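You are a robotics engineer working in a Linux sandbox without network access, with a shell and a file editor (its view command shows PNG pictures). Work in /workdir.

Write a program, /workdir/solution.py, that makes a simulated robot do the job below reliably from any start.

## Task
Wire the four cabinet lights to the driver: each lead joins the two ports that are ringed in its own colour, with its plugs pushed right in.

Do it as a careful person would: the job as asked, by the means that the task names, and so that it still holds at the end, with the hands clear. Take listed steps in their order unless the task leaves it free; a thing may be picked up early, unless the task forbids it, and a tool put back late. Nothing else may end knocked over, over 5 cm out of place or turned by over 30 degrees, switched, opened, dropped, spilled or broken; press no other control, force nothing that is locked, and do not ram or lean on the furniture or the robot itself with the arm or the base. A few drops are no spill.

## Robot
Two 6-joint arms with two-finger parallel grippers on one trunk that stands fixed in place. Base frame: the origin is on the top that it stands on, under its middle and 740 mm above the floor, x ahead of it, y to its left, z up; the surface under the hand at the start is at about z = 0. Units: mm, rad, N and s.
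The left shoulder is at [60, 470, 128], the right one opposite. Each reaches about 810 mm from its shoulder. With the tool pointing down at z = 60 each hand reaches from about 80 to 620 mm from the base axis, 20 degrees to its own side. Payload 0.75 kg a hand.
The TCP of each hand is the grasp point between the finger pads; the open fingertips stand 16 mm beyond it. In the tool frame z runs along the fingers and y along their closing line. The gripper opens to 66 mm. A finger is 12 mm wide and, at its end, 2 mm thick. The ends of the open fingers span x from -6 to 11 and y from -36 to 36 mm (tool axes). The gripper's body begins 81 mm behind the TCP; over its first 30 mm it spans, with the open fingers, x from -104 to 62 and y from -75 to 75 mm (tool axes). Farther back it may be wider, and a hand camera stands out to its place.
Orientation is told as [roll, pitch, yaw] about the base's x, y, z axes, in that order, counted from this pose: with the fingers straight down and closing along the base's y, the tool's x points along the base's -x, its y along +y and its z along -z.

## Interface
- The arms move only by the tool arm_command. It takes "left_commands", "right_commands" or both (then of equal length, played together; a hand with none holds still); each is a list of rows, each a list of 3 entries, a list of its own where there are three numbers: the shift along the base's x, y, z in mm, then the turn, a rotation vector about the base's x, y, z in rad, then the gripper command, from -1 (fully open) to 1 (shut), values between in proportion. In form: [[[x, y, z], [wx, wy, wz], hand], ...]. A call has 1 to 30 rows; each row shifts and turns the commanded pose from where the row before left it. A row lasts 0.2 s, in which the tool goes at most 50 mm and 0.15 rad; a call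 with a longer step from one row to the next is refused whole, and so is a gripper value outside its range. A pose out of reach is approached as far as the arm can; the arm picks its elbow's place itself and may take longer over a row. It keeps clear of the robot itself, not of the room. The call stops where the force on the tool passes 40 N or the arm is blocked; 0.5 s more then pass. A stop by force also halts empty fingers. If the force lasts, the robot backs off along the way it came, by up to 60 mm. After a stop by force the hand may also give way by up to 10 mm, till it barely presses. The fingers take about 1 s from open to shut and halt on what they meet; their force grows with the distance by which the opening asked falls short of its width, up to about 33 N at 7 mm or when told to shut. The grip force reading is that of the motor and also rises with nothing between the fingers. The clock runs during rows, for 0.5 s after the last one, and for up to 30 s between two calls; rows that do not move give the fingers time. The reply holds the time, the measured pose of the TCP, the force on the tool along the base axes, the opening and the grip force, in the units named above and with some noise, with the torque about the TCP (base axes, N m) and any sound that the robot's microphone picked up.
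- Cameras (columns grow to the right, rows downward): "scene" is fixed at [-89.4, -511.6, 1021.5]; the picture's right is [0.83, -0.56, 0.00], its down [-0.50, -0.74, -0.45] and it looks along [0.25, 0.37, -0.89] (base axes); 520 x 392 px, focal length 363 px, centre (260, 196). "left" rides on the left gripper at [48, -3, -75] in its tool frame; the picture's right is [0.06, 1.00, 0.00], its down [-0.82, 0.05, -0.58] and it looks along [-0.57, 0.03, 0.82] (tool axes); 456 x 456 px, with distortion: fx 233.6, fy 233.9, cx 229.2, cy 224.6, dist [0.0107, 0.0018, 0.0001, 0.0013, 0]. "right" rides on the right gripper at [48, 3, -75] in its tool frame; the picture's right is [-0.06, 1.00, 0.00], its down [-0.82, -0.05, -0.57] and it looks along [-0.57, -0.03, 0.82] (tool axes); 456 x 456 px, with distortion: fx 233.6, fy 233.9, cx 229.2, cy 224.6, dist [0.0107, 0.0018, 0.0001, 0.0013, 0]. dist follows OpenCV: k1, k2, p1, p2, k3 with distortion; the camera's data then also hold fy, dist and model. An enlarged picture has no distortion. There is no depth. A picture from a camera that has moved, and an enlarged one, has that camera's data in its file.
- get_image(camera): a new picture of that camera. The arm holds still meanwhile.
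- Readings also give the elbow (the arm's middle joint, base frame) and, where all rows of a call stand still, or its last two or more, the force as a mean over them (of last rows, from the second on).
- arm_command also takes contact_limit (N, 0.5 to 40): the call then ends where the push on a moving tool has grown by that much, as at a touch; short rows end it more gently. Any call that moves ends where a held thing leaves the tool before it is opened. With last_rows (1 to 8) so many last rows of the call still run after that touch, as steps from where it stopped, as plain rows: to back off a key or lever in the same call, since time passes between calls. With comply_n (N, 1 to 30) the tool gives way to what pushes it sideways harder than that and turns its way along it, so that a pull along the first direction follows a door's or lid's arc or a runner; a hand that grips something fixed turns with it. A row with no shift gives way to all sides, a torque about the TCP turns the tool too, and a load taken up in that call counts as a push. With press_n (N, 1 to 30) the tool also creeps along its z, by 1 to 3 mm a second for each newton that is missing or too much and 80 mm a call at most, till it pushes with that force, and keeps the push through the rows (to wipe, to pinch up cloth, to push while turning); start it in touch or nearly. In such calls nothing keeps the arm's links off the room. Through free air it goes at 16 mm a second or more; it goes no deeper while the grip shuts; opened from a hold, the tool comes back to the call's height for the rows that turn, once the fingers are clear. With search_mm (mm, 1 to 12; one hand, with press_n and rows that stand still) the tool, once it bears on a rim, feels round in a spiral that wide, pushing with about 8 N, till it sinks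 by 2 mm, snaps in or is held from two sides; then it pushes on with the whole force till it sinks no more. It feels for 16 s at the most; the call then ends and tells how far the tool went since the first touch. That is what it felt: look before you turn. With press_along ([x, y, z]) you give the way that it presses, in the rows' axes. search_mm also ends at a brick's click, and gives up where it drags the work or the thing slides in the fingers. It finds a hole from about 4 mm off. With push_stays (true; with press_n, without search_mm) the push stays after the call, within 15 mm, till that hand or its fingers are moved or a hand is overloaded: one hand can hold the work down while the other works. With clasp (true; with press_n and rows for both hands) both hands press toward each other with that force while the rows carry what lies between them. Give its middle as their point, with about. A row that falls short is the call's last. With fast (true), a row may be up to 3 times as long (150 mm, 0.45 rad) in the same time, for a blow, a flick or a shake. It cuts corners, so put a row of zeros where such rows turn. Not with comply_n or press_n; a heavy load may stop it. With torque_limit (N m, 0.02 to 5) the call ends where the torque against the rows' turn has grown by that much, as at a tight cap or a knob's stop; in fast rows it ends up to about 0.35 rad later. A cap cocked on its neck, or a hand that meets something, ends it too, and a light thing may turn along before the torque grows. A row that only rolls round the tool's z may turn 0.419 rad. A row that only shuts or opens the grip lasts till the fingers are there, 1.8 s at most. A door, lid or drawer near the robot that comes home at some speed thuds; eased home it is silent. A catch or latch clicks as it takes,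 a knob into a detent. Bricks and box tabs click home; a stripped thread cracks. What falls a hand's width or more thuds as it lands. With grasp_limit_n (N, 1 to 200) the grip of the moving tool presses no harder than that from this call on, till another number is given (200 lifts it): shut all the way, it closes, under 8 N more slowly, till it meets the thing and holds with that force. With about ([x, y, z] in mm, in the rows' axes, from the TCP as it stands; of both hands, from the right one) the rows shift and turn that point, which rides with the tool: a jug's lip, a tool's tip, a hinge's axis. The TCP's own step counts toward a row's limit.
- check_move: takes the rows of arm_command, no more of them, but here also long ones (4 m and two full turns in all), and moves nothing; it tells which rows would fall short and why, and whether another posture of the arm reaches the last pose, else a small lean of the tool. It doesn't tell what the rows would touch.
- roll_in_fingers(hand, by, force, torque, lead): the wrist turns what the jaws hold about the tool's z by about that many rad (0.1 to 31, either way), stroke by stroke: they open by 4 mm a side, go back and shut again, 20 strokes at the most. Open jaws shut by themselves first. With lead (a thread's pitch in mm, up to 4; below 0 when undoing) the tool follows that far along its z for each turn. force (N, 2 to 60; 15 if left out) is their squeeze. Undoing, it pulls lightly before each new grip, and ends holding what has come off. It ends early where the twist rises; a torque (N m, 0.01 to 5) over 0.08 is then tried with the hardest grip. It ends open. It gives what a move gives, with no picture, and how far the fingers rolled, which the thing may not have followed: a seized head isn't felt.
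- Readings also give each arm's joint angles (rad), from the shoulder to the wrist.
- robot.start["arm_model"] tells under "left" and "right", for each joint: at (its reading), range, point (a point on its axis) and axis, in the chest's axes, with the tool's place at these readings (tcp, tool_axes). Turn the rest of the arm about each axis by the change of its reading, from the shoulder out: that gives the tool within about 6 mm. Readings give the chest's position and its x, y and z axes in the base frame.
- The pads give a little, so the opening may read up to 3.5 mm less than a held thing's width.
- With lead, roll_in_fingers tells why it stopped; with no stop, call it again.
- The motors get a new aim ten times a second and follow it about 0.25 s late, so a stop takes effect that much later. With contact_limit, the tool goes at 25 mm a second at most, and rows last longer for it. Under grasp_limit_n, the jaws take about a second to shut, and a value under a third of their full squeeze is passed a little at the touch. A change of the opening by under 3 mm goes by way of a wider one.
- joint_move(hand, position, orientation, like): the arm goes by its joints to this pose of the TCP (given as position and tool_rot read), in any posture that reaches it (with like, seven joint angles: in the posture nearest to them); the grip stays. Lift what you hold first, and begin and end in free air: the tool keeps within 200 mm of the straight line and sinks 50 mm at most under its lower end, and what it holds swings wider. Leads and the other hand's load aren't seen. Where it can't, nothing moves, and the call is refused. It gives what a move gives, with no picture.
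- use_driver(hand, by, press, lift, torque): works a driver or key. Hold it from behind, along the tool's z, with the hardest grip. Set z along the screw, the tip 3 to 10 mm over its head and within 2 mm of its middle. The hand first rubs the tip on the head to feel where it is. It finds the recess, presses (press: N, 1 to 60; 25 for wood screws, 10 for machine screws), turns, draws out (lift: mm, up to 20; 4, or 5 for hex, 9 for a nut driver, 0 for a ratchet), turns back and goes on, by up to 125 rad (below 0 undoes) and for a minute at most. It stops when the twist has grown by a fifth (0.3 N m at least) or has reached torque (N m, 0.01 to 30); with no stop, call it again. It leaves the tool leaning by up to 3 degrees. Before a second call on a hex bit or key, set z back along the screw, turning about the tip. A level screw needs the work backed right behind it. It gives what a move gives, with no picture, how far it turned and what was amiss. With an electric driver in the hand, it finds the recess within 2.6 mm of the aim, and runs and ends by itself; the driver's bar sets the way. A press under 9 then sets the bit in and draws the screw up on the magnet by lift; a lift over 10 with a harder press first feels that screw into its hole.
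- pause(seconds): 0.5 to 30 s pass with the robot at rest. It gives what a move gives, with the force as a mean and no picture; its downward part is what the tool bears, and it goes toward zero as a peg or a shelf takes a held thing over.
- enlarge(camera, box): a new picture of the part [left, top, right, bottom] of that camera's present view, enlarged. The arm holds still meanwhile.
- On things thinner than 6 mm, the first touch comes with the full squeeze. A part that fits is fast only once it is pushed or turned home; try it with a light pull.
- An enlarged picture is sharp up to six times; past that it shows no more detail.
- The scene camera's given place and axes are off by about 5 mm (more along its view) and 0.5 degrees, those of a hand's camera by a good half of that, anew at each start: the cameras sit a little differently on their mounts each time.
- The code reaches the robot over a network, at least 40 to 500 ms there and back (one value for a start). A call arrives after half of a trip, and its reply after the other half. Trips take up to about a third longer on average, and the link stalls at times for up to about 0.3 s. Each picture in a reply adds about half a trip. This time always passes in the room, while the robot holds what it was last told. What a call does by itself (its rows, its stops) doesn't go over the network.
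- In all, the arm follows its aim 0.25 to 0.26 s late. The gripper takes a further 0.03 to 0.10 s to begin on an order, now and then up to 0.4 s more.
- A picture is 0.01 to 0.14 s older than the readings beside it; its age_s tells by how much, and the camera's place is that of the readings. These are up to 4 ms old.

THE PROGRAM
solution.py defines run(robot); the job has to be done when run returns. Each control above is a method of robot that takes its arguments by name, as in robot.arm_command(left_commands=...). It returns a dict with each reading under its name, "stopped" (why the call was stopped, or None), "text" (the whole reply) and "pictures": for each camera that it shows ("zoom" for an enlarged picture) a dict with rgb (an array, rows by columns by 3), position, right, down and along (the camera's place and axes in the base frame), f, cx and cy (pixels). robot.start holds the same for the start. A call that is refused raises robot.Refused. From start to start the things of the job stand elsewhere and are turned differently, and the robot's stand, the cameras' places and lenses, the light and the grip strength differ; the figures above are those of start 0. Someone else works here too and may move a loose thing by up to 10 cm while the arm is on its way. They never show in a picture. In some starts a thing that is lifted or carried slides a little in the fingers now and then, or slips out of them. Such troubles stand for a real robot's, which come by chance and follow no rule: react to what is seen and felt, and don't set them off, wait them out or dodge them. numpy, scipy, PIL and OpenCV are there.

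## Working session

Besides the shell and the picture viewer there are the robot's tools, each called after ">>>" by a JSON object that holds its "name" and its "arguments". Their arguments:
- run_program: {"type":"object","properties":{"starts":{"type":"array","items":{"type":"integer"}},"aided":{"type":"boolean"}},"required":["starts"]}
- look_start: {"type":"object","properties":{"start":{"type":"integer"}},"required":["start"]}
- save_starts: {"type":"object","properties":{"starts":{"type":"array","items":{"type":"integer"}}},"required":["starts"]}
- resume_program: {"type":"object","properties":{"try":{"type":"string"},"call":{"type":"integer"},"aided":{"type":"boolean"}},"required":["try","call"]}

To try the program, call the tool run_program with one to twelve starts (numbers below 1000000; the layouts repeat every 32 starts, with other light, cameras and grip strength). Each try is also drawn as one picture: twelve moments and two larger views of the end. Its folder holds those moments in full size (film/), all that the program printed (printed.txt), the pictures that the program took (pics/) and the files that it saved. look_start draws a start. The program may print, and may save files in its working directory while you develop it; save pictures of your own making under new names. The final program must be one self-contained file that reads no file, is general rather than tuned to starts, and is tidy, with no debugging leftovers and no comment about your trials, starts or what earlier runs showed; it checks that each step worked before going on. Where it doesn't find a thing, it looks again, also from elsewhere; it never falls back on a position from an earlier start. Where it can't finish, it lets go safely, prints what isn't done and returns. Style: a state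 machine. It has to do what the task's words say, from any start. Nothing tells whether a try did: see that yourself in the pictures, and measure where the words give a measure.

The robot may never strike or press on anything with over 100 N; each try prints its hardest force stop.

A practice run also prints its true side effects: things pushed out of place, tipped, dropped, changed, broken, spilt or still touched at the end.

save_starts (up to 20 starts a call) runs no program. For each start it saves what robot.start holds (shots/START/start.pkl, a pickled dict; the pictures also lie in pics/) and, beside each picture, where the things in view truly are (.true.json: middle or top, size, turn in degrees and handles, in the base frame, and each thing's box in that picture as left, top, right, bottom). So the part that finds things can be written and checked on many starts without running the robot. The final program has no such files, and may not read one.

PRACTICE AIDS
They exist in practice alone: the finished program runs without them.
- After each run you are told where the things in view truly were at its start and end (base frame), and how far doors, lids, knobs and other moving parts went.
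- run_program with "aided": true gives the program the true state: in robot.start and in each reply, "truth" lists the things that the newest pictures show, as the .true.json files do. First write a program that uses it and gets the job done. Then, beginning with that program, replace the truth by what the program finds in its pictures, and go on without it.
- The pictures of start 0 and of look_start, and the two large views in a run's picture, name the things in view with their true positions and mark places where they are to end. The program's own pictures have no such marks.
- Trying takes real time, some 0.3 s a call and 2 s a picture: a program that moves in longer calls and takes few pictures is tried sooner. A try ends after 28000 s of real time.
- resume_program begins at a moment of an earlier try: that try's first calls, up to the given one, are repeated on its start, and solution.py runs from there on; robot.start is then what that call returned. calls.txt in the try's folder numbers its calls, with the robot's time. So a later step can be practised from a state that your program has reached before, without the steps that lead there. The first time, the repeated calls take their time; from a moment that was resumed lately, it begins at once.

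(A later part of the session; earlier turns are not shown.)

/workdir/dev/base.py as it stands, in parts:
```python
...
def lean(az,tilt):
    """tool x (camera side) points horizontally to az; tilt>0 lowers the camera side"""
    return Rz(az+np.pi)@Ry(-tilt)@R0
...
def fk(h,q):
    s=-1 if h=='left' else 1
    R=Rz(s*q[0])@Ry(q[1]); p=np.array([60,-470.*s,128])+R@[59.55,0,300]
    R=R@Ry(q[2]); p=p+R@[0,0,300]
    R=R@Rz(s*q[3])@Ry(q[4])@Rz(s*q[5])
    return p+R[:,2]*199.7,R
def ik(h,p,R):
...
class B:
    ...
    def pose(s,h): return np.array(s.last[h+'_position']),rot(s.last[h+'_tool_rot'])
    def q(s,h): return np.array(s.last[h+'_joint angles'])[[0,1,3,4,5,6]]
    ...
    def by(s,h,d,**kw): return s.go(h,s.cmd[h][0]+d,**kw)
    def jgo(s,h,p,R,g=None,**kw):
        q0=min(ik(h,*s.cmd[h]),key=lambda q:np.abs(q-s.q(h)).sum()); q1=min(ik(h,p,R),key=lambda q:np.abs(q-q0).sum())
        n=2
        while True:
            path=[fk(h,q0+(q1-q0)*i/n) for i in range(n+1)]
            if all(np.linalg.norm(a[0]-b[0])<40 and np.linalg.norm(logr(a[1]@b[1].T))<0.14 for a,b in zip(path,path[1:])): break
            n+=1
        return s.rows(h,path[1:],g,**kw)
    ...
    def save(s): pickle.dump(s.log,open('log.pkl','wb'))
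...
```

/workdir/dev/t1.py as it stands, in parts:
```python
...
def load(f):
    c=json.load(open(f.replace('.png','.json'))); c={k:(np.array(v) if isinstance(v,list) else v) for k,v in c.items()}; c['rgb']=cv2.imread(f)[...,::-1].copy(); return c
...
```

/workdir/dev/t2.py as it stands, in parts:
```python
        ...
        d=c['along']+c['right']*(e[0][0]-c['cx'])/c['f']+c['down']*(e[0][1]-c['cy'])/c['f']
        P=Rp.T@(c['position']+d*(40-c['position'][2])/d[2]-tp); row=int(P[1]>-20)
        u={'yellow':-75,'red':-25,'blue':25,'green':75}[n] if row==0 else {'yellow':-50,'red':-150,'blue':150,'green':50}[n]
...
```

View /workdir/view/a.png

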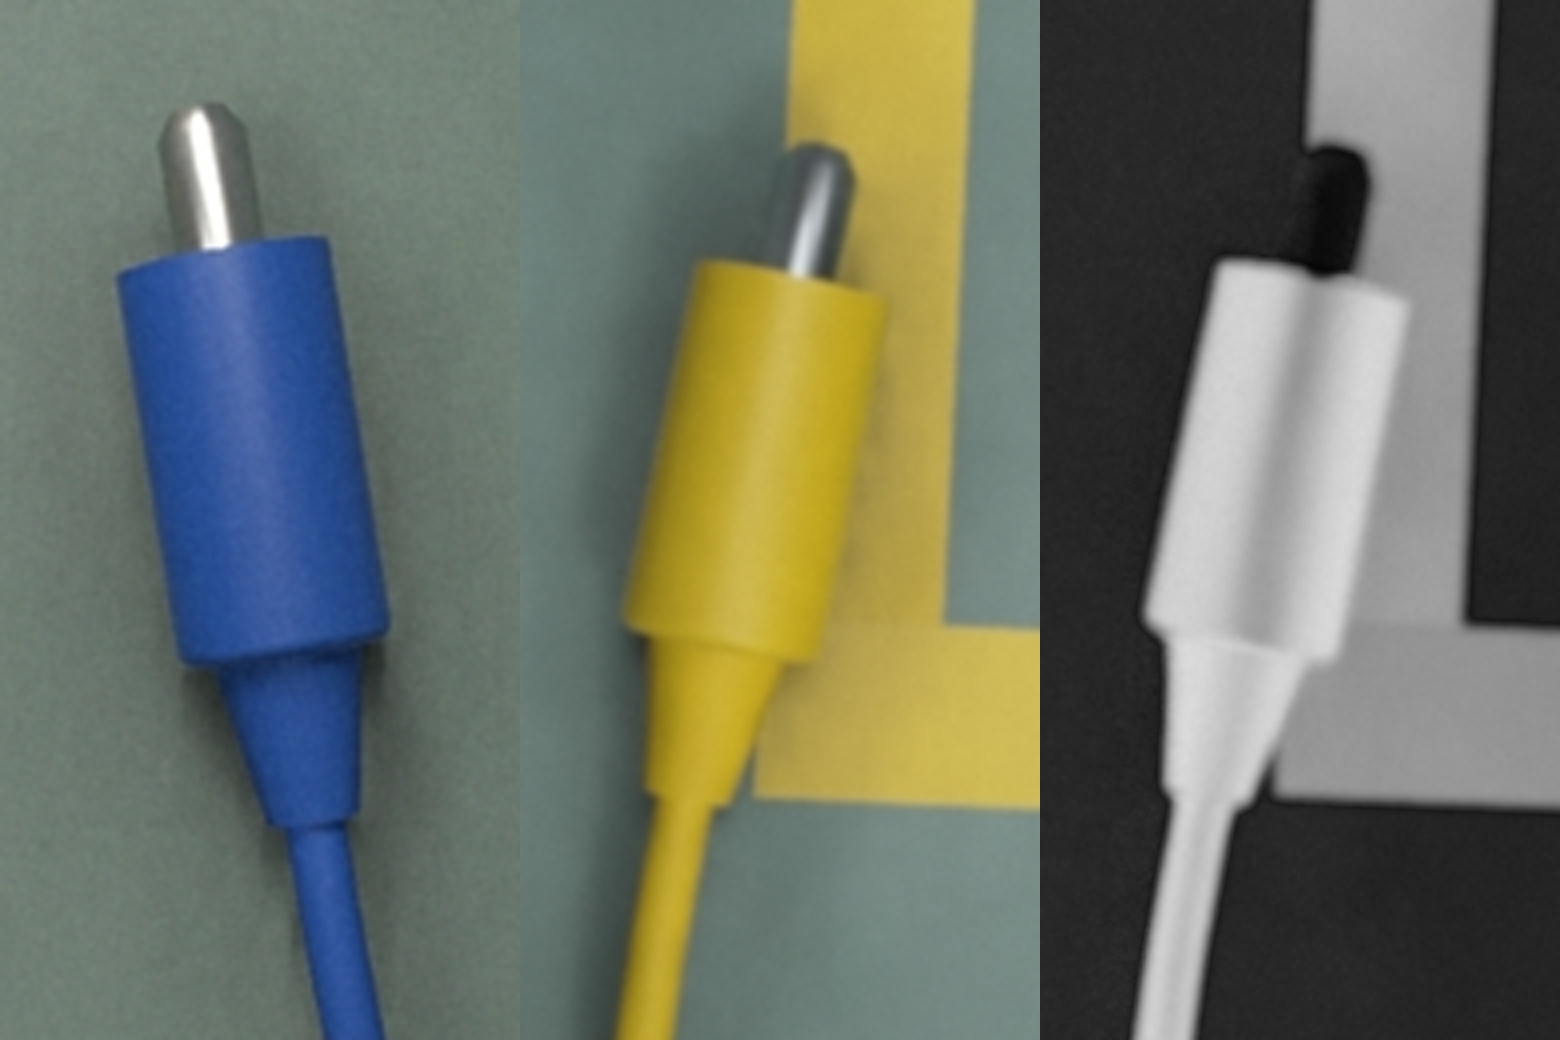

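```bash
cd /workdir; mkdir -p src; cat > src/p0_head.py <<'EOF'
import itertools

import cv2
import numpy as np
from scipy.ndimage import map_coordinates
from scipy.optimize import least_squares
from scipy.spatial.transform import Rotation

UP = np.array([0.0, 0.0, 1.0])
rad = np.radians


# ---------------------------------------------------------------- geometry

def unit(v):
    v = np.asarray(v, float)
    return v / np.maximum(np.linalg.norm(v, axis=-1, keepdims=True), 1e-9)


def norm(v):
    return float(np.linalg.norm(v))


def turn(rotvec):
    return Rotation.from_rotvec(rotvec).as_matrix()


def rotvec_of(matrix):
    return Rotation.from_matrix(matrix).as_rotvec()


def rot_y(a):
    c, s = np.cos(a), np.sin(a)
    return np.array([[c, 0, s], [0, 1, 0], [-s, 0, c]])


def rot_z(a):
    c, s = np.cos(a), np.sin(a)
    return np.array([[c, -s, 0], [s, c, 0], [0, 0, 1]])


def heading(a):
    return np.array([np.cos(a), np.sin(a), 0.0])


def bearing(v):
    return float(np.arctan2(v[1], v[0]))


def wrap(a):
    return (a + np.pi) % (2 * np.pi) - np.pi


def angle_between(a, b):
    return float(np.arccos(np.clip(unit(a) @ unit(b), -1, 1)))


def shortest_turn(a, b):
    """The least rotation that takes direction a to direction b."""
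    return turn(unit(np.cross(a, b)) * angle_between(a, b))


FINGERS_DOWN = np.diag([-1.0, 1.0, -1.0])


def leaning(azimuth, lean):
    """Tool axes with the camera's side towards `azimuth`; a lean above 0 lowers that side."""
    return rot_z(azimuth + np.pi) @ rot_y(-lean) @ FINGERS_DOWN

EOF
cat > src/p1_vision.py <<'EOF'

# ---------------------------------------------------------------- pictures

HUES = {"red": (2, 9, 16), "yellow": (50, 14, 22), "green": (128, 22, 40), "blue": (219, 16, 30)}


class View:
    """A picture with its camera, placed in the base frame as the arm reads it."""

    def __init__(self, picture):
        self.rgb = cv2.GaussianBlur(np.asarray(picture["rgb"], np.float32), (0, 0), 0.7)
        self.pos = np.array(picture["position"], float)
        axes = np.stack([picture["right"], picture["down"], picture["along"]], 1)
        self.axes = Rotation.from_matrix(axes).as_matrix()
        self.focal = np.array([picture["f"], picture.get("fy", picture["f"])], float)
        self.centre = np.array([picture["cx"], picture["cy"]], float) - 0.5
        self.dist = np.array(picture.get("dist", np.zeros(5)), float)
        self.size = np.array(self.rgb.shape[1::-1])
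        self._tints = {}

    def depth(self, points):
        return (np.asarray(points) - self.pos) @ self.axes[:, 2]

    def project(self, points):
        local = (np.asarray(points, float) - self.pos) @ self.axes
        xy = np.clip(local[..., :2] / np.maximum(local[..., 2:], 1.0), -2, 2)
        if self.dist.any():
            k1, k2, p1, p2, k3 = self.dist
            x, y = xy[..., 0], xy[..., 1]
            r2 = np.minimum(x * x + y * y, 2.5)
            gain = 1 + r2 * (k1 + r2 * (k2 + r2 * k3))
            xy = np.stack([x * gain + 2 * p1 * x * y + p2 * (r2 + 2 * x * x),
                           y * gain + p1 * (r2 + 2 * y * y) + 2 * p2 * x * y], -1)
        return xy * self.focal + self.centre

    def rays(self, pixels):
        xy = (np.asarray(pixels, float).reshape(-1, 1, 2) - self.centre) / self.focal
        xy = cv2.undistortPoints(xy, np.eye(3), self.dist)[:, 0]
        return np.c_[xy, np.ones(len(xy))] @ self.axes.T

    def on_level(self, pixels, z):
        rays = self.rays(pixels)
        return self.pos + rays * ((z - self.pos[2]) / np.minimum(rays[:, 2:], -1e-3))

    def shows(self, pixels, margin=2):
        return ((pixels >= margin) & (pixels <= self.size - 1 - margin)).all(-1)

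    def pixels_per_mm(self, point):
        return self.focal[0] / max(float(self.depth(point)), 20.0)

    def tint(self, colour):
        """How strongly each pixel has this colour: its saturation, where the hue is right."""
        if colour not in self._tints:
            hue, full, none = HUES[colour]
            hsv = cv2.cvtColor(self.rgb / 255, cv2.COLOR_RGB2HSV)
            off = np.abs((hsv[..., 0] - hue + 180) % 360 - 180)
            gate = np.clip((none - off) / (none - full), 0, 1)
            lit = np.clip((hsv[..., 2] - 0.07) / 0.1, 0, 1)
            self._tints[colour] = (hsv[..., 1] * gate * lit).astype(np.float32)
        return self._tints[colour]


def sample(image, pixels):
    """Bilinear samples of a picture at an array of pixel positions."""
    shape = pixels.shape[:-1]
    flat = pixels.reshape(-1, 2).astype(np.float32)
    rows = -(-len(flat) // 1024)
    grid = np.zeros((rows * 1024, 2), np.float32)
    grid[:len(flat)] = flat
    out = cv2.remap(image, grid.reshape(rows, 1024, 2), None, cv2.INTER_LINEAR,
                    borderMode=cv2.BORDER_REPLICATE)
    return out.reshape((-1,) + image.shape[2:])[:len(flat)].reshape(shape + image.shape[2:])


def find_edges(view, colour, pixels, normals, reach, least=0.09):
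    """Along each outward normal, where the colour ends. Gives the places, whether each is
    a clear edge, and the colour just outside it."""
    step, half = 0.5, 6
    n = int(np.ceil(reach / step))
    along = np.arange(-n - half, n + half + 1) * step
    track = pixels[:, None] + normals[:, None] * along[None, :, None]
    tint = sample(view.tint(colour), track)
    total = np.concatenate([np.zeros((len(pixels), 1)), np.cumsum(tint, 1)], 1)
    mid = np.arange(half, half + 2 * n + 1)
    inside = (total[:, mid] - total[:, mid - half]) / half
    outside = (total[:, mid + half + 1] - total[:, mid + 1]) / half
    fall = inside - outside
    best = np.argmax(fall * (1 - 0.35 * (along[mid] / max(reach, 1)) ** 2), 1)
    index = np.arange(len(pixels))
    coarse = along[mid][best]
    good = (fall[index, best] > least) & (inside[index, best] > 0.25)

    # The edge itself lies where a pixel is an even mixture of the two sides.
    fine = np.arange(-8, 9) * step
    rgb = sample(view.rgb, pixels[:, None] + normals[:, None] * (coarse[:, None] + fine)[..., None])
    inner, outer = rgb[:, :3].mean(1), rgb[:, -3:].mean(1)
    across = inner - outer
    share = np.einsum("ijk,ik->ij", rgb - outer[:, None], across) / ((across ** 2).sum(1)[:, None] + 1)
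    shift = np.clip(share[:, 2:-2], 0, 1).sum(1) * step - 6.5 * step
    found = pixels + normals * (coarse + np.clip(shift, -2, 2))[:, None]
    return found, good & view.shows(found, 4), outer


def image_normals(view, points, outward, tangents):
    """Unit normals in the picture of a curve in space, on the side of `outward`."""
    base = view.project(points)
    along = unit(view.project(points + 0.1 * tangents) - base)
    normals = np.stack([along[:, 1], -along[:, 0]], 1)
    side = np.sign(((view.project(points + 0.1 * outward) - base) * normals).sum(1))
    return base, normals * side[:, None]


# ---------------------------------------------------------------- plugs

PIN_LENGTH, PIN_RADIUS = 9.5, 2.75
BODY_LENGTH, BODY_RADIUS = 24.0, 6.5
SLEEVE_LENGTH, SLEEVE_RADII = 10.0, (4.4, 2.7)


class Plug:
    """A plug's pose: the middle of the face that the pin stands on, and the way the pin points."""

    def __init__(self, face, axis, quality=0.0):
        self.face, self.axis, self.quality = np.array(face, float), unit(axis), quality

    def at(self, s):
        return self.face + self.axis * s

    @property
    def tip(self):
        return self.at(PIN_LENGTH)

    @property
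    def middle(self):
        return self.at(-BODY_LENGTH / 2)

    @property
    def tail(self):
        return self.at(-BODY_LENGTH - SLEEVE_LENGTH)

    def moved(self, axes, shift):
        return Plug(axes @ self.face + shift, axes @ self.axis, self.quality)


def plug_outline(plug, eye):
    """Points of the coloured part's outline seen from `eye`, with their outward
    directions, tangents and the name of the stretch that each belongs to."""
    a = plug.axis
    offset = eye - plug.face
    ahead = offset @ a
    near = offset - ahead * a
    distance = max(norm(near), 2 * BODY_RADIUS)
    near = unit(near)
    side = np.cross(a, near)
    parts = []

    def flank(name, s, r):
        for sign in (1, -1):
            k = (r / distance)[:, None]
            out = k * near + sign * np.sqrt(1 - k * k) * side
            parts.append((plug.face + s[:, None] * a + r[:, None] * out, out, np.tile(a, (len(s), 1)), name))

    def rim(name, s, t, sign, way):
        t = t[:, None] / BODY_RADIUS
        c = np.sqrt(1 - t * t)
        points = plug.at(s) + BODY_RADIUS * (sign * c * near + t * side)
        parts.append((points, np.tile(way * a, (len(t), 1)), c * side - sign * t * near, name))

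    flank("flank", np.linspace(-1.2, -22.8, 16), np.full(16, BODY_RADIUS))
    s = np.linspace(0.3, 0.9, 6)
    flank("sleeve", -BODY_LENGTH - s * SLEEVE_LENGTH, SLEEVE_RADII[0] + s * np.diff(SLEEVE_RADII))
    t = np.array([3.4, 3.9, 4.4, 4.9, 5.3, 5.7])
    rim("front", 0.0, np.r_[t, -t], 1 if ahead < 0 else -1, 1)
    rim("neck", 0.0, np.linspace(-2.6, 2.6, 7), 1, 1)
    t = np.array([5.2, 5.5, 5.8])
    rim("rear", -BODY_LENGTH, np.r_[t, -t], 1 if ahead > -BODY_LENGTH else -1, -1)
    names = np.concatenate([[p[3]] * len(p[0]) for p in parts])
    return [np.concatenate([p[k] for p in parts]) for k in range(3)] + [names]


def fit_plug(view, colour, guess, prior, reaches=(3.0, 2.0, 1.0, 0.6), usable=None):
    """Fit a plug's outline to the picture. `prior(plug)` gives further residuals."""
    plug = guess
    for reach in reaches:
        scale = view.pixels_per_mm(plug.middle)
        points, outward, tangents, names = plug_outline(plug, view.pos)
        pixels, normals = image_normals(view, points, outward, tangents)
        found, good, _ = find_edges(view, colour, pixels, normals, max(reach * scale, 1.5))
        wanted = view.shows(pixels, 4)
        if (view.pos - plug.face) @ plug.axis > 0:
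            wanted &= names != "neck"
        if usable:
            wanted &= usable(points, pixels, names)
        good &= wanted
        if good.sum() < 10:
            return Plug(plug.face, plug.axis, 0.0)
        across = np.linalg.svd(plug.axis[None])[2][1:]
        tolerance = max(0.5, 0.25 * reach * scale) if reach > 0.7 else 0.5

        def varied(x, base=plug, across=across):
            axis = unit(base.axis + 0.05 * x[3:] @ across)
            return Plug(base.middle + x[:3] + axis * BODY_LENGTH / 2, axis)

        def misses(x):
            model = view.project(plug_outline(varied(x), view.pos)[0])
            return ((model - found) * normals).sum(1)

        def cost(x):
            miss = misses(x)[good] / tolerance
            return np.r_[np.sign(miss) * np.sqrt(np.log1p(miss ** 2)), prior(varied(x))]

        x = least_squares(cost, np.zeros(5), method="lm", max_nfev=90).x
        close = good & (np.abs(misses(x)) < max(1.0, 0.25 * scale))
        plug = varied(x)
        plug.quality = close.sum() / max(wanted.sum(), 1)
    return plug


def patch(s_range, t_values, count):
    s, t = np.meshgrid(np.linspace(*s_range, count), t_values)
    return np.stack([s.ravel(), t.ravel()], 1)


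PLUG_PATCHES = {
    "front": patch((-11, -2), (-4.5, -2, 2, 4.5), 3),
    "back": patch((-22, -13), (-4.5, -2, 2, 4.5), 3),
    "sleeve": patch((-32, -26), (-1, 1), 3),
    "pin": patch((3, 7), (-1, 1), 3),
    "left": patch((-22, -2), (9, 10.5), 5),
    "right": patch((-22, -2), (-9, -10.5), 5),
    "waist": patch((-34, -28), (-6.5, 6.5), 3),
}


def plug_candidates(view, colour, level, most=6):
    """Places in the picture that look like a plug lying with its axis at height `level`."""
    tint = view.tint(colour)
    rows, columns = np.nonzero(cv2.erode(tint, np.ones((3, 3), np.uint8)) > 0.3)
    if not len(rows):
        return []
    spots = view.on_level(np.c_[columns, rows], level)
    spots = spots[np.linalg.norm(spots - view.pos, axis=1) < 650]
    spots = np.unique(np.round(spots / [2, 2, 1]), axis=0) * [2, 2, 1]
    if not len(spots):
        return []
    circle = np.array([4.2 * heading(a) for a in np.arange(8) * np.pi / 4])
    thick = np.sort(sample(tint, view.project(spots[:, None] + circle)), 1)[:, 1]
    spots = spots[np.argsort(-thick)[:min(int((thick > 0.27).sum()), 2500)]]
    if not len(spots):
        return []

    yaws = np.arange(36) * np.pi / 18
    scores = np.zeros((len(spots), len(yaws)))
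    for k, yaw in enumerate(yaws):
        frame = np.stack([heading(yaw), heading(yaw + np.pi / 2)])
        mean = {name: sample(tint, view.project(spots[:, None] + (points + [12, 0]) @ frame)).mean(1)
                for name, points in PLUG_PATCHES.items()}
        body = np.minimum(np.minimum(mean["front"], mean["back"]), mean["sleeve"] * 1.3)
        around = 0.4 * mean["pin"] + 0.2 * (mean["left"] + mean["right"] + mean["waist"])
        scores[:, k] = body - around
    best = scores.max(1)
    found = []
    while len(found) < most and best.max() > 0.12:
        i = int(np.argmax(best))
        axis = heading(yaws[np.argmax(scores[i])])
        found.append(Plug(spots[i] + 12 * axis, axis, best[i]))
        best[np.linalg.norm(spots - spots[i], axis=1) < 11] = 0
    return found


def lying_plugs(view, colour, levels=(BODY_RADIUS,), level_doubt=12.0):
    """The plugs of a colour that lie in this picture, the best fit first."""
    plugs = []
    for level in levels:
        for guess in plug_candidates(view, colour, level):
            def prior(plug, level=level):
                return [(plug.middle[2] - level) / level_doubt, plug.axis[2] / 0.05]

            plug = fit_plug(view, colour, guess, prior)
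            pin = sample(view.tint(colour), view.project([plug.at(s) for s in (4, 5.5, 7)])).mean()
            if plug.quality > 0.55 and pin < 0.3:
                plugs.append(plug)
    plugs.sort(key=lambda p: -p.quality)
    kept = []
    for plug in plugs:
        if all(angle_between(plug.middle - view.pos, k.middle - view.pos) * view.depth(k.middle) > 9 for k in kept):
            kept.append(plug)
    return kept

EOF
cat > dev/lib.py <<'EOF'
import sys,glob,json,pickle,time,os
exec(''.join(open(f).read() for f in sorted(glob.glob('/workdir/src/p*.py'))),globals())
np.set_printoptions(precision=2,suppress=True,linewidth=200)
def loadpic(f):
    c=json.load(open(f.replace('.png','.json'))); c['rgb']=cv2.imread(f)[...,::-1].copy(); return c
def loadview(f): return View(loadpic(f))
def canvas(v,k=2): return cv2.resize(np.clip(v.rgb,0,255).astype(np.uint8),None,fx=k,fy=k,interpolation=cv2.INTER_CUBIC)
def dots(im,px,col=(255,0,255),k=2,r=1):
    for p in np.asarray(px).reshape(-1,2): cv2.circle(im,(int((p[0]+.5)*k*16-8),int((p[1]+.5)*k*16-8)),r*16,col,-1,cv2.LINE_AA,4)
def mont(ims,cols,path='view/a.png',scale=1):
    h=max(i.shape[0] for i in ims); w=max(i.shape[1] for i in ims); rows=(len(ims)+cols-1)//cols
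    M=np.zeros((rows*h,cols*w,3),np.uint8)
    for k,i in enumerate(ims): M[k//cols*h:k//cols*h+i.shape[0],k%cols*w:k%cols*w+i.shape[1]]=i
    if scale!=1: M=cv2.resize(M,None,fx=scale,fy=scale,interpolation=cv2.INTER_AREA)
    cv2.imwrite('/workdir/'+path,M[...,::-1])
EOF
cat > dev/t4.py <<'EOF'
import sys; sys.path.insert(0,'dev')
from lib import *
ims=[]
for f in sorted(glob.glob('runs/006_start0/pics/*.png'))[3:]:
    v=loadview(f); im=canvas(v); print(f)
    for col in HUES:
        t=time.time(); ps=lying_plugs(v,col)
        for p in ps:
            print('   ',col,p.at(-12.25),'%.1f %.1f q%.2f t%.2f'%(np.degrees(bearing(p.axis)),np.degrees(np.arcsin(p.axis[2])),p.quality,time.time()-t))
            dots(im,v.project(plug_outline(p,v.pos)[0])); dots(im,v.project(p.tip),(0,255,255))
    ims.append(im)
mont([ims[i] for i in(0,1,2,3,9,15)],3,scale=0.66)
EOF
python3 dev/t4.py
```

```text
runs/006_start0/pics/002_left.png
    yellow [297.45 509.65   1.37] -92.1 1.3 q1.00 t0.69
    yellow [190.94 485.8   -7.49] 179.8 -0.9 q0.74 t0.69
    yellow [231.33 479.22  15.32] 94.4 1.0 q0.59 t0.69
runs/006_start0/pics/003_zoom.png
    yellow [233.33 469.2    2.26] -98.2 -6.9 q1.00 t0.45
    yellow [186.31 485.77 -15.51] 179.8 4.4 q0.74 t0.45
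runs/006_start0/pics/006_left.png
    red [376.26 450.92   6.77] 101.6 0.4 q0.95 t0.64
    red [365.93 537.99   9.64] -86.1 0.0 q0.90 t0.64
    red [330.45 443.27   9.87] -85.4 -0.5 q0.77 t0.64
    yellow [230.25 471.37  -6.12] -99.0 -1.0 q0.77 t0.82
    yellow [182.3  488.97  -7.73] -179.5 1.3 q0.75 t0.82
    yellow [231.07 484.03  -8.33] 97.0 1.8 q0.58 t0.83
runs/006_start0/pics/007_zoom.png
    yellow [229.22 472.55   4.11] -98.3 -1.3 q0.91 t0.72
    yellow [181.7  489.08 -11.64] -179.3 5.9 q0.72 t0.72
runs/006_start0/pics/010_left.png
    red [369.45 446.78  11.72] -78.4 -0.9 q1.00 t0.31
    red [328.05 439.53  16.49] -87.3 0.7 q1.00 t0.31
    yellow [289.25 512.59 -18.21] -92.5 0.2 q1.00 t0.92
    yellow [231.39 468.59  16.29] -100.7 -0.9 q0.68 t0.92
    yellow [216.43 486.   -19.71] 0.1 -0.7 q0.58 t0.92
    green [286.19 694.04  -0.44] 15.4 0.1 q0.68 t0.81
runs/006_start0/pics/011_zoom.png
    red [328.71 438.51   6.91] -86.9 -2.9 q1.00 t0.44
    red [369.87 446.28  10.24] -78.1 -1.2 q1.00 t0.44
    yellow [291.44 506.33   7.9 ] -92.7 0.6 q0.91 t0.11
runs/006_start0/pics/014_left.png
    red [325.24 443.83   7.77] -86.2 -2.5 q1.00 t0.41
    red [366.34 452.    10.01] -76.9 -2.6 q0.75 t0.41
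    yellow [284.95 517.95  -9.94] -92.2 -0.8 q1.00 t0.82
    yellow [206.34 390.77 -29.73] 89.5 0.5 q0.69 t0.82
runs/006_start0/pics/015_zoom.png
    red [325.26 443.75   8.68] -86.4 -0.4 q0.99 t0.43
runs/006_start0/pics/019_right.png
    yellow [ 171.61 -111.79  -30.94] 102.7 -1.4 q0.78 t0.89
    green [ 456.03 -351.78   27.89] 91.0 0.3 q0.93 t0.61
    green [ 416.3  -353.49   39.7 ] 92.4 0.1 q0.90 t0.61
runs/006_start0/pics/020_zoom.png
    green [ 417.07 -350.9    11.94] 90.6 1.0 q1.00 t0.40
    green [ 459.88 -349.84    9.27] 90.8 1.0 q0.94 t0.40
runs/006_start0/pics/022_right.png
    green [ 419.05 -352.18   15.42] 89.8 -0.1 q0.94 t0.87
    green [ 462.25 -350.81    9.21] 89.6 -0.8 q0.62 t0.87
runs/006_start0/pics/023_zoom.png
    green [ 419.22 -351.8    13.34] 90.5 1.0 q1.00 t0.34
    green [ 462.11 -350.98   11.3 ] 90.5 -0.5 q1.00 t0.34
runs/006_start0/pics/027_right.png
    yellow [ 205.64 -138.65   -0.44] 91.9 2.0 q0.70 t0.83
    yellow [ 207.36 -394.28   18.4 ] 3.8 0.6 q0.69 t0.83
    yellow [ 175.47 -396.95    2.06] -179.4 0.6 q0.67 t0.83
    blue [ 279.99 -352.45   13.9 ] 105.9 0.2 q1.00 t0.47
    blue [ 239.15 -363.7    12.51] 105.0 0.9 q1.00 t0.47
runs/006_start0/pics/028_zoom.png
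    yellow [ 202.01 -397.66   -9.25] 1.1 -3.2 q0.72 t0.42
    blue [ 280.11 -351.95    9.82] 105.6 -0.5 q1.00 t0.32
    blue [ 238.97 -363.55   10.38] 105.6 0.2 q1.00 t0.32
runs/006_start0/pics/030_right.png
    yellow [ 209.43 -392.36   -6.43] -89.1 1.9 q0.62 t0.64
    blue [ 241.52 -364.37   13.58] 104.9 1.3 q1.00 t0.41
    blue [ 282.32 -353.12   12.33] 105.3 -0.2 q1.00 t0.41
runs/006_start0/pics/031_zoom.png
    blue [ 282.33 -352.97   12.14] 105.4 0.6 q1.00 t0.44
    blue [ 241.21 -364.36   12.46] 105.4 0.6 q0.99 t0.44
runs/006_start0/pics/035_zoom.png
    red [329.25 438.02   6.39] -86.9 -3.4 q1.00 t0.18
    yellow [214.97 369.98 -28.34] 88.9 0.9 q0.61 t0.70
runs/006_start0/pics/037_zoom.png
    yellow [ 208.11 -391.75  -11.54] -88.1 2.3 q0.65 t0.72
    blue [ 280.17 -352.09    8.27] 105.6 -0.8 q1.00 t0.37
    blue [ 239.03 -363.79   10.21] 105.4 0.3 q1.00 t0.37
```

```bash
cd /workdir; cat > dev/t5.py <<'EOF'
import sys; sys.path.insert(0,'dev')
from lib import *
def tool(r,h): return np.array(r[h+'_position']),Rotation.from_euler('xyz',r[h+'_tool_rot']).as_matrix()@FINGERS_DOWN
res=[];ims=[]
for s in range(32):
    d=pickle.load(open(f'shots/{s}/start.pkl','rb'))
    for h in('left','right'):
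        v=View(d['pictures'][h]); p,R=tool(d,h); px=[];ok=True
        for sg in(-1,1):
            e=v.project(p+R@[6,sg*33,16]); x0,y0=(e-30).astype(int)
            roi=v.rgb[y0:y0+60,x0:x0+60].max(2); big=cv2.resize(roi,None,fx=4,fy=4,interpolation=cv2.INTER_CUBIC)
            bg=np.percentile(roi,60); fg=np.percentile(roi,12)
            if np.percentile(roi,40)<105 or bg>200: ok=False
            m=(big<(np.percentile(roi,45)+fg+15)/2).astype(np.uint8); n,lab,st,_=cv2.connectedComponentsWithStats(m); k=1+np.argmax(st[1:,4])
            yy,xx=np.nonzero(lab==k); i=np.argmax(-yy-sg*xx*0.7); px.append((np.array([xx[i],yy[i]])+.5)/4-.5+[x0,y0])
        rays=v.rays(px)@R; c=R.T@(v.pos-p)
        # same camera depth for both corners after allowing for the camera's yaw
        A=np.stack([rays[1],-rays[0]],1); t=np.linalg.lstsq(A,[0,d[h+'_finger_gap'],0],rcond=None)[0]
        P=c+(rays[1]*t[0]+rays[0]*t[1])/2
        if ok: res.append(P); print(s,h,c,P,A@t,v.focal,v.dist)
        if s<4:
            im=canvas(v); dots(im,px,r=2); ims.append(im[280:440,200:720])
print(np.median(res,0),np.mean(res,0),np.std(res,0),len(res))
mont(ims,2)
EOF
python3 dev/t5.py
```

```text
0 left [ 47.7   -3.69 -75.  ] [ 9.32 -2.91 14.24] [-0.16 66.1  -0.07] [233.6 233.9] [0.01 0.   0.   0.   0.  ]
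0 right [ 46.32   3.48 -75.34] [10.69  2.47 12.03] [-0.05 66.1  -0.02] [233.6 233.9] [0.01 0.   0.   0.   0.  ]
1 left [ 47.01  -1.81 -75.39] [ 5.13  0.16 12.51] [-0.48 66.   -0.23] [233.6 233.9] [0.01 0.   0.   0.   0.  ]
1 right [ 49.11   3.03 -75.09] [14.45  0.23 11.04] [-0.07 66.   -0.03] [233.6 233.9] [0.01 0.   0.   0.   0.  ]
3 left [ 47.99  -2.28 -75.28] [ 8.57  1.14 16.14] [-0.21 65.9  -0.09] [233.6 233.9] [0.01 0.   0.   0.   0.  ]
4 right [ 46.59   4.15 -75.03] [ 4.57  3.32 20.54] [-0.19 65.9  -0.08] [233.6 233.9] [0.01 0.   0.   0.   0.  ]
5 left [ 46.6   -3.34 -75.12] [ 8.12 -2.14 15.28] [-0.49 65.9  -0.21] [233.6 233.9] [0.01 0.   0.   0.   0.  ]
5 right [ 46.92   3.67 -75.23] [ 5.13  1.28 15.97] [ 0.26 65.9   0.12] [233.6 233.9] [0.01 0.   0.   0.   0.  ]
8 right [ 47.64   1.34 -75.47] [11.05 -1.83 15.39] [-0.1  66.   -0.04] [233.6 233.9] [0.01 0.   0.   0.   0.  ]
9 right [ 48.81   3.85 -75.2 ] [10.57  2.53 12.57] [ 0.12 65.9   0.05] [233.6 233.9] [0.01 0.   0.   0.   0.  ]
10 right [ 48.48   2.06 -75.08] [ 7.05 -1.34 18.27] [ 0.19 65.9   0.09] [233.6 233.9] [0.01 0.   0.   0.   0.  ]
12 left [ 46.51  -3.34 -75.31] [ 7.93 -3.34 10.32] [-0.44 66.   -0.2 ] [233.6 233.9] [0.01 0.   0.   0.   0.  ]
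12 right [ 47.22   4.24 -75.63] [13.07  4.5  10.63] [-0.07 66.   -0.03] [233.6 233.9] [0.01 0.   0.   0.   0.  ]
13 right [ 47.05   3.98 -75.21] [10.83  0.99 16.51] [-0.14 66.1  -0.06] [233.6 233.9] [0.01 0.   0.   0.   0.  ]
17 right [ 48.63   2.41 -75.09] [ 6.56 -1.09 12.64] [ 0.1  66.    0.05] [233.6 233.9] [0.01 0.   0.   0.   0.  ]
19 left [ 48.24  -3.54 -75.  ] [11.56 -0.27 11.48] [-0.31 66.   -0.13] [233.6 233.9] [0.01 0.   0.   0.   0.  ]
19 right [ 46.47   2.27 -75.3 ] [ 8.85 -2.22  9.78] [-0.49 66.   -0.22] [233.6 233.9] [0.01 0.   0.   0.   0.  ]
20 right [ 48.57   3.1  -75.2 ] [ 9.07 -0.18 14.16] [ 0.02 65.9   0.01] [233.6 233.9] [0.01 0.   0.   0.   0.  ]
21 left [ 47.07  -3.28 -75.26] [ 4.64  1.69 18.83] [-0.01 65.9  -0.01] [233.6 233.9] [0.01 0.   0.   0.   0.  ]
21 right [ 47.11   3.76 -75.23] [ 6.79  2.27 17.68] [-0.03 65.9  -0.01] [233.6 233.9] [0.01 0.   0.   0.   0.  ]
23 right [ 48.3    3.84 -75.21] [ 6.57 -0.56 17.2 ] [ 0.07 66.    0.03] [233.6 233.9] [0.01 0.   0.   0.   0.  ]
24 left [ 47.29  -2.18 -75.09] [ 9.21  1.17 13.76] [-0.41 66.   -0.17] [233.6 233.9] [0.01 0.   0.   0.   0.  ]
25 right [ 47.4    3.97 -75.18] [12.9  -1.06 15.05] [-0.39 66.1  -0.15] [233.6 233.9] [0.01 0.   0.   0.   0.  ]
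27 left [ 47.55  -3.59 -75.29] [ 7.65 -2.7  14.12] [ 0.13 66.    0.06] [233.6 233.9] [0.01 0.   0.   0.   0.  ]
27 right [ 46.51   3.47 -75.34] [ 9.56  1.41 14.79] [ 0.28 66.    0.11] [233.6 233.9] [0.01 0.   0.   0.   0.  ]
28 right [ 46.62   2.91 -75.11] [ 3.39 -1.19 20.64] [-0.39 65.9  -0.18] [233.6 233.9] [0.01 0.   0.   0.   0.  ]
29 left [ 46.59  -3.14 -75.01] [ 5.81 -1.4  13.89] [-0.26 65.9  -0.12] [233.6 233.9] [0.01 0.   0.   0.   0.  ]
29 right [ 47.5    4.33 -75.44] [ 8.54 -1.28 16.85] [ 1.24 65.87  0.52] [233.6 233.9] [0.01 0.   0.   0.   0.  ]
30 left [ 47.8   -2.18 -75.28] [ 5.69  2.68 15.96] [ 0.44 66.    0.2 ] [233.6 233.9] [0.01 0.   0.   0.   0.  ]
30 right [ 48.43   2.29 -75.69] [12.3  -0.71 14.1 ] [ 0.21 66.    0.08] [233.6 233.9] [0.01 0.   0.   0.   0.  ]
[ 8.55 -0.23 14.52] [ 8.52  0.05 14.75] [2.78 1.97 2.8 ] 30
```

View /workdir/view/a.png

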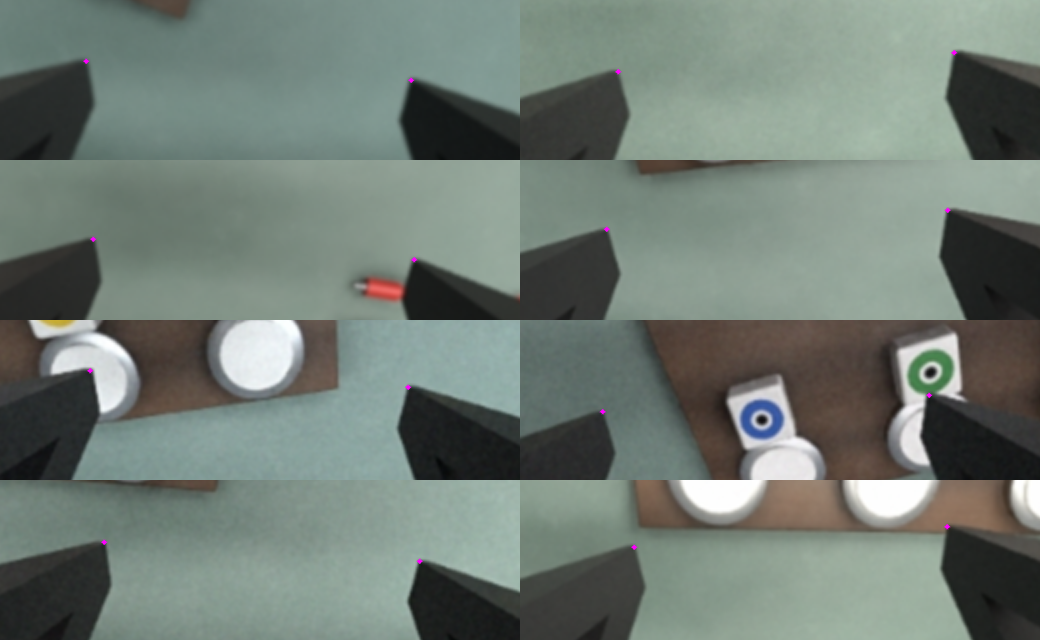

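```bash
cd /workdir; cp dev/base.py solution.py; cat >> solution.py <<'EOF'
def run(robot):
    b=B(robot); D=np.radians; np.set_printoptions(precision=1)
    b.keep=lambda tag,r,h=None,k=b.keep: k(tag,r,None)
    b.jgo('right',[350,-300,200],lean(D(180),0))
    for h,p,az,t in [('left',[300,100,140],100,50),('left',[320,446,120],-90,-38),('right',[250,-60,140],-120,50)]:
        R=lean(D(az),D(t)); b.jgo(h,p,R); q0=min(ik(h,p,R),key=lambda q:np.abs(q-b.q(h)).sum()); print(h,p,q0*10)
        def show(tag,q):
            print(tag,'lag mrad',(q-b.q(h))*1000,'dp',b.pose(h)[0]-fk(h,q)[0],'F',b.last[h+'_force'])
        for sg in (1,-1,1,-1):
            for n in (1,4):
                path=[fk(h,q0-sg*0.03*k) for k in (0.5,1,1)]+[fk(h,q0-sg*0.03*(1-(k+1)/n)) for k in range(n)]+[fk(h,q0)]
                b.rows(h,path); show('from %d n %d'%(sg,n),q0)
        b.rows(h,[fk(h,q0)]*20); show('wait',q0)
        for rep in range(3):
            sg=(-1)**rep
            b.rows(h,[fk(h,q0+sg*0.03)]*2)
            A=np.array([.012,.012,.016,.03,.03,.03])
            path=[fk(h,q0+A*(1-k/13)*(-1)**k*sg) for k in range(13) for _ in (0,1)]+[fk(h,q0)]*2
            b.rows(h,path); show('dither',q0)
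        b.by(h,np.array([0,0,100.]))
        if h=='left': b.jgo(h,[320,446,200],lean(D(180),0))
    b.save()
EOF
```

```text
(no output)
```

>>> {"name": "run_program", "arguments": {"starts": [0,3], "aided": true}}

```text
start 0: the program crashed; ended at 30 s after 13 calls; force stops 0; side effects: none; picture: runs/007_start0/film.png
truly, at the start (base frame, mm): red light lead middle [321.0, 550.0, 3.0]; red barrel plug middle [315.0, 446.0, 7.0], turned -53.0 degrees; red barrel plug middle [356.0, 454.0, 7.0], turned -165.0 degrees; yellow light lead middle [242.0, 593.0, 3.0]; yellow barrel plug middle [217.0, 475.0, 6.0], turned -10.0 degrees; yellow barrel plug middle [278.0, 514.0, 6.0], turned 179.0 degrees; green light lead middle [437.0, -457.0, 3.0]; green barrel plug middle [416.0, -356.0, 7.0], turned -170.0 degrees; green barrel plug middle [458.0, -356.0, 7.0], turned -27.0 degrees; blue light lead middle [285.0, -461.0, 3.0]; blue barrel plug middle [239.0, -369.0, 7.0], turned -29.0 degrees; blue barrel plug middle [279.0, -358.0, 7.0], turned 3.0 degrees; cabinet light panel middle [251.0, 49.0, 21.0], turned -108.0 degrees
truly, at the end (base frame, mm): red light lead middle [321.0, 550.0, 3.0]; red barrel plug middle [315.0, 446.0, 7.0], turned -53.0 degrees; red barrel plug middle [356.0, 454.0, 7.0], turned -165.0 degrees; yellow light lead middle [242.0, 593.0, 3.0]; yellow barrel plug middle [217.0, 475.0, 6.0], turned -10.0 degrees; yellow barrel plug middle [278.0, 514.0, 6.0], turned 179.0 degrees; green light lead middle [437.0, -457.0, 3.0]; green barrel plug middle [416.0, -356.0, 7.0], turned -170.0 degrees; green barrel plug middle [458.0, -356.0, 7.0], turned -27.0 degrees; blue light lead middle [285.0,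 -461.0, 3.0]; blue barrel plug middle [279.0, -358.0, 7.0], turned 3.0 degrees; cabinet light panel middle [251.0, 49.0, 21.0], turned -108.0 degrees
left [300, 100, 140] [  8.   -0.2  21.6  11.3   5.  -14.9]
from 1 n 1 lag mrad [ 21.1   7.7   5.2  -2.2 -27.7   9.7] dp [2.8 3.  5.2] F [0.9, -0.3, 3.1]
from 1 n 4 lag mrad [ 21.1   5.7   5.2  -7.2 -28.7  16.7] dp [2.5 2.5 4.5] F [0.7, 1.2, 2.2]
from -1 n 1 lag mrad [  7.1 -17.3   0.2  -0.2 -34.7  -9.3] dp [-3.9  0.9 -7.4] F [0.0, -1.0, -4.9]
from -1 n 4 lag mrad [  7.1  -8.3  -9.8   1.8 -30.7  -6.3] dp [-5.8  3.2 -7.6] F [0.1, -1.3, -4.4]
from 1 n 1 lag mrad [ 15.1  10.7   0.2  -3.2 -25.7   7.7] dp [0.4 2.6 4.7] F [0.8, 0.3, 3.5]
from 1 n 4 lag mrad [ 14.1   0.7   5.2 -12.2 -21.7  21.7] dp [1.9 1.  3.2] F [1.2, 0.0, 3.7]
from -1 n 1 lag mrad [  8.1 -22.3  -6.8 -19.2 -32.7  19.7] dp [ -4.2   1.  -10.3] F [-0.1, -1.6, -4.2]
from -1 n 4 lag mrad [  3.1 -13.3  -9.8  -7.2 -23.7   5.7] dp [-5.3  1.8 -8.7] F [-0.5, -0.9, -5.6]
wait lag mrad [  5.1 -12.3  -6.8  -5.2 -25.7   5.7] dp [-4.6  1.3 -7.1] F [-1.5, -1.7, -4.1]
Traceback (most recent call last):
  File "solution.py", line 93, in run
    b.rows(h,path); show('dither',q0)
    ~~~~~~^^^^^^^^
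  File "solution.py", line 53, in rows
    r=s.r.arm_command(**{h+'_commands':rows[i:i+30]},**kw)
Refused: row 3 steps farther than a row can; nothing moved

start 3: the program crashed; ended at 29 s after 13 calls; force stops 0; side effects: none; picture: runs/007_start3/film.png
truly, at the start (base frame, mm): red light lead middle [432.0, 545.0, 3.0]; red barrel plug middle [383.0, 454.0, 7.0], turned -140.0 degrees; red barrel plug middle [423.0, 442.0, 7.0], turned 175.0 degrees; yellow light lead middle [283.0, 536.0, 3.0]; yellow barrel plug middle [232.0, 446.0, 7.0], turned -28.0 degrees; yellow barrel plug middle [272.0, 433.0, 7.0], turned 175.0 degrees; green light lead middle [276.0, -445.0, 4.0]; green barrel plug middle [323.0, -354.0, 7.0], turned 153.0 degrees; green barrel plug middle [356.0, -379.0, 6.0], turned 139.0 degrees; blue light lead middle [283.0, -451.0, 4.0]; blue barrel plug middle [282.0, -353.0, 7.0], turned 46.0 degrees; cabinet light panel middle [280.0, 15.0, 21.0], turned -94.0 degrees
truly, at the end (base frame, mm): red light lead middle [432.0, 545.0, 3.0]; red barrel plug middle [383.0, 454.0, 7.0], turned -140.0 degrees; red barrel plug middle [423.0, 442.0, 7.0], turned 175.0 degrees; yellow light lead middle [283.0, 536.0, 3.0]; yellow barrel plug middle [232.0, 446.0, 7.0], turned -28.0 degrees; yellow barrel plug middle [272.0, 433.0, 7.0], turned 175.0 degrees; green light lead middle [276.0, -445.0, 4.0]; green barrel plug middle [323.0, -354.0, 7.0], turned 153.0 degrees; green barrel plug middle [356.0, -379.0, 6.0], turned 139.0 degrees; blue light lead middle [283.0, -451.0, 4.0]; blue barrel plug middle [235.0, -354.0, 7.0], turned 14.0 degrees; blue barrel plug middle [282.0, -353.0, 7.0], turned 46.0 degrees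; cabinet light panel middle [280.0, 15.0, 21.0], turned -94.0 degrees
left [300, 100, 140] [  8.   -0.2  21.6  11.3   5.  -14.9]
from 1 n 1 lag mrad [ 10.1   3.7   9.2  -2.2 -25.7   9.7] dp [ 0.6 -0.1  4.8] F [0.3, 1.2, 3.4]
from 1 n 4 lag mrad [ 15.1   5.7   5.2   1.8 -27.7   7.7] dp [1.1 1.9 4.4] F [0.9, -0.7, 2.4]
from -1 n 1 lag mrad [ 10.1 -13.3  -6.8  -3.2 -30.7  -0.3] dp [-3.7  2.8 -8.9] F [0.0, -0.3, -5.3]
from -1 n 4 lag mrad [  5.1 -13.3  -4.8  -0.2 -27.7   0.7] dp [-4.6  1.5 -7.7] F [1.5, -2.1, -4.1]
from 1 n 1 lag mrad [ 14.1   0.7   5.2 -10.2 -25.7  14.7] dp [1.1 0.9 3. ] F [1.2, -1.0, 2.9]
from 1 n 4 lag mrad [ 12.1   1.7   4.2 -12.2 -21.7  18.7] dp [0.8 0.6 3.3] F [1.1, 1.3, 4.6]
from -1 n 1 lag mrad [ 12.1 -13.3  -4.8  -5.2 -35.7   4.7] dp [-3.5  2.6 -7.2] F [1.2, -2.1, -4.0]
from -1 n 4 lag mrad [ 14.1 -15.3  -6.8 -16.2 -30.7  16.7] dp [-2.4  2.8 -8.4] F [0.8, -2.4, -3.4]
wait lag mrad [ 14.1 -13.3  -4.8 -16.2 -30.7  16.7] dp [-2.   2.5 -7.2] F [2.0, -2.6, -2.5]
Traceback (most recent call last):
  File "solution.py", line 93, in run
    b.rows(h,path); show('dither',q0)
    ~~~~~~^^^^^^^^
  File "solution.py", line 53, in rows
    r=s.r.arm_command(**{h+'_commands':rows[i:i+30]},**kw)
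Refused: row 3 steps farther than a row can; nothing moved
```

```bash
cd /workdir; for R in $(ls -d runs/* | tail -2); do cat $R/printed.txt; done
```

```text
left [300, 100, 140] [  8.   -0.2  21.6  11.3   5.  -14.9]
from 1 n 1 lag mrad [ 21.1   7.7   5.2  -2.2 -27.7   9.7] dp [2.8 3.  5.2] F [0.9, -0.3, 3.1]
from 1 n 4 lag mrad [ 21.1   5.7   5.2  -7.2 -28.7  16.7] dp [2.5 2.5 4.5] F [0.7, 1.2, 2.2]
from -1 n 1 lag mrad [  7.1 -17.3   0.2  -0.2 -34.7  -9.3] dp [-3.9  0.9 -7.4] F [0.0, -1.0, -4.9]
from -1 n 4 lag mrad [  7.1  -8.3  -9.8   1.8 -30.7  -6.3] dp [-5.8  3.2 -7.6] F [0.1, -1.3, -4.4]
from 1 n 1 lag mrad [ 15.1  10.7   0.2  -3.2 -25.7   7.7] dp [0.4 2.6 4.7] F [0.8, 0.3, 3.5]
from 1 n 4 lag mrad [ 14.1   0.7   5.2 -12.2 -21.7  21.7] dp [1.9 1.  3.2] F [1.2, 0.0, 3.7]
from -1 n 1 lag mrad [  8.1 -22.3  -6.8 -19.2 -32.7  19.7] dp [ -4.2   1.  -10.3] F [-0.1, -1.6, -4.2]
from -1 n 4 lag mrad [  3.1 -13.3  -9.8  -7.2 -23.7   5.7] dp [-5.3  1.8 -8.7] F [-0.5, -0.9, -5.6]
wait lag mrad [  5.1 -12.3  -6.8  -5.2 -25.7   5.7] dp [-4.6  1.3 -7.1] F [-1.5, -1.7, -4.1]
Traceback (most recent call last):
  File "solution.py", line 93, in run
    b.rows(h,path); show('dither',q0)
    ~~~~~~^^^^^^^^
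  File "solution.py", line 53, in rows
    r=s.r.arm_command(**{h+'_commands':rows[i:i+30]},**kw)
Refused: row 3 steps farther than a row can; nothing moved
left [300, 100, 140] [  8.   -0.2  21.6  11.3   5.  -14.9]
from 1 n 1 lag mrad [ 10.1   3.7   9.2  -2.2 -25.7   9.7] dp [ 0.6 -0.1  4.8] F [0.3, 1.2, 3.4]
from 1 n 4 lag mrad [ 15.1   5.7   5.2   1.8 -27.7   7.7] dp [1.1 1.9 4.4] F [0.9, -0.7, 2.4]
from -1 n 1 lag mrad [ 10.1 -13.3  -6.8  -3.2 -30.7  -0.3] dp [-3.7  2.8 -8.9] F [0.0, -0.3, -5.3]
from -1 n 4 lag mrad [  5.1 -13.3  -4.8  -0.2 -27.7   0.7] dp [-4.6  1.5 -7.7] F [1.5, -2.1, -4.1]
from 1 n 1 lag mrad [ 14.1   0.7   5.2 -10.2 -25.7  14.7] dp [1.1 0.9 3. ] F [1.2, -1.0, 2.9]
from 1 n 4 lag mrad [ 12.1   1.7   4.2 -12.2 -21.7  18.7] dp [0.8 0.6 3.3] F [1.1, 1.3, 4.6]
from -1 n 1 lag mrad [ 12.1 -13.3  -4.8  -5.2 -35.7   4.7] dp [-3.5  2.6 -7.2] F [1.2, -2.1, -4.0]
from -1 n 4 lag mrad [ 14.1 -15.3  -6.8 -16.2 -30.7  16.7] dp [-2.4  2.8 -8.4] F [0.8, -2.4, -3.4]
wait lag mrad [ 14.1 -13.3  -4.8 -16.2 -30.7  16.7] dp [-2.   2.5 -7.2] F [2.0, -2.6, -2.5]
Traceback (most recent call last):
  File "solution.py", line 93, in run
    b.rows(h,path); show('dither',q0)
    ~~~~~~^^^^^^^^
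  File "solution.py", line 53, in rows
    r=s.r.arm_command(**{h+'_commands':rows[i:i+30]},**kw)
Refused: row 3 steps farther than a row can; nothing moved
```

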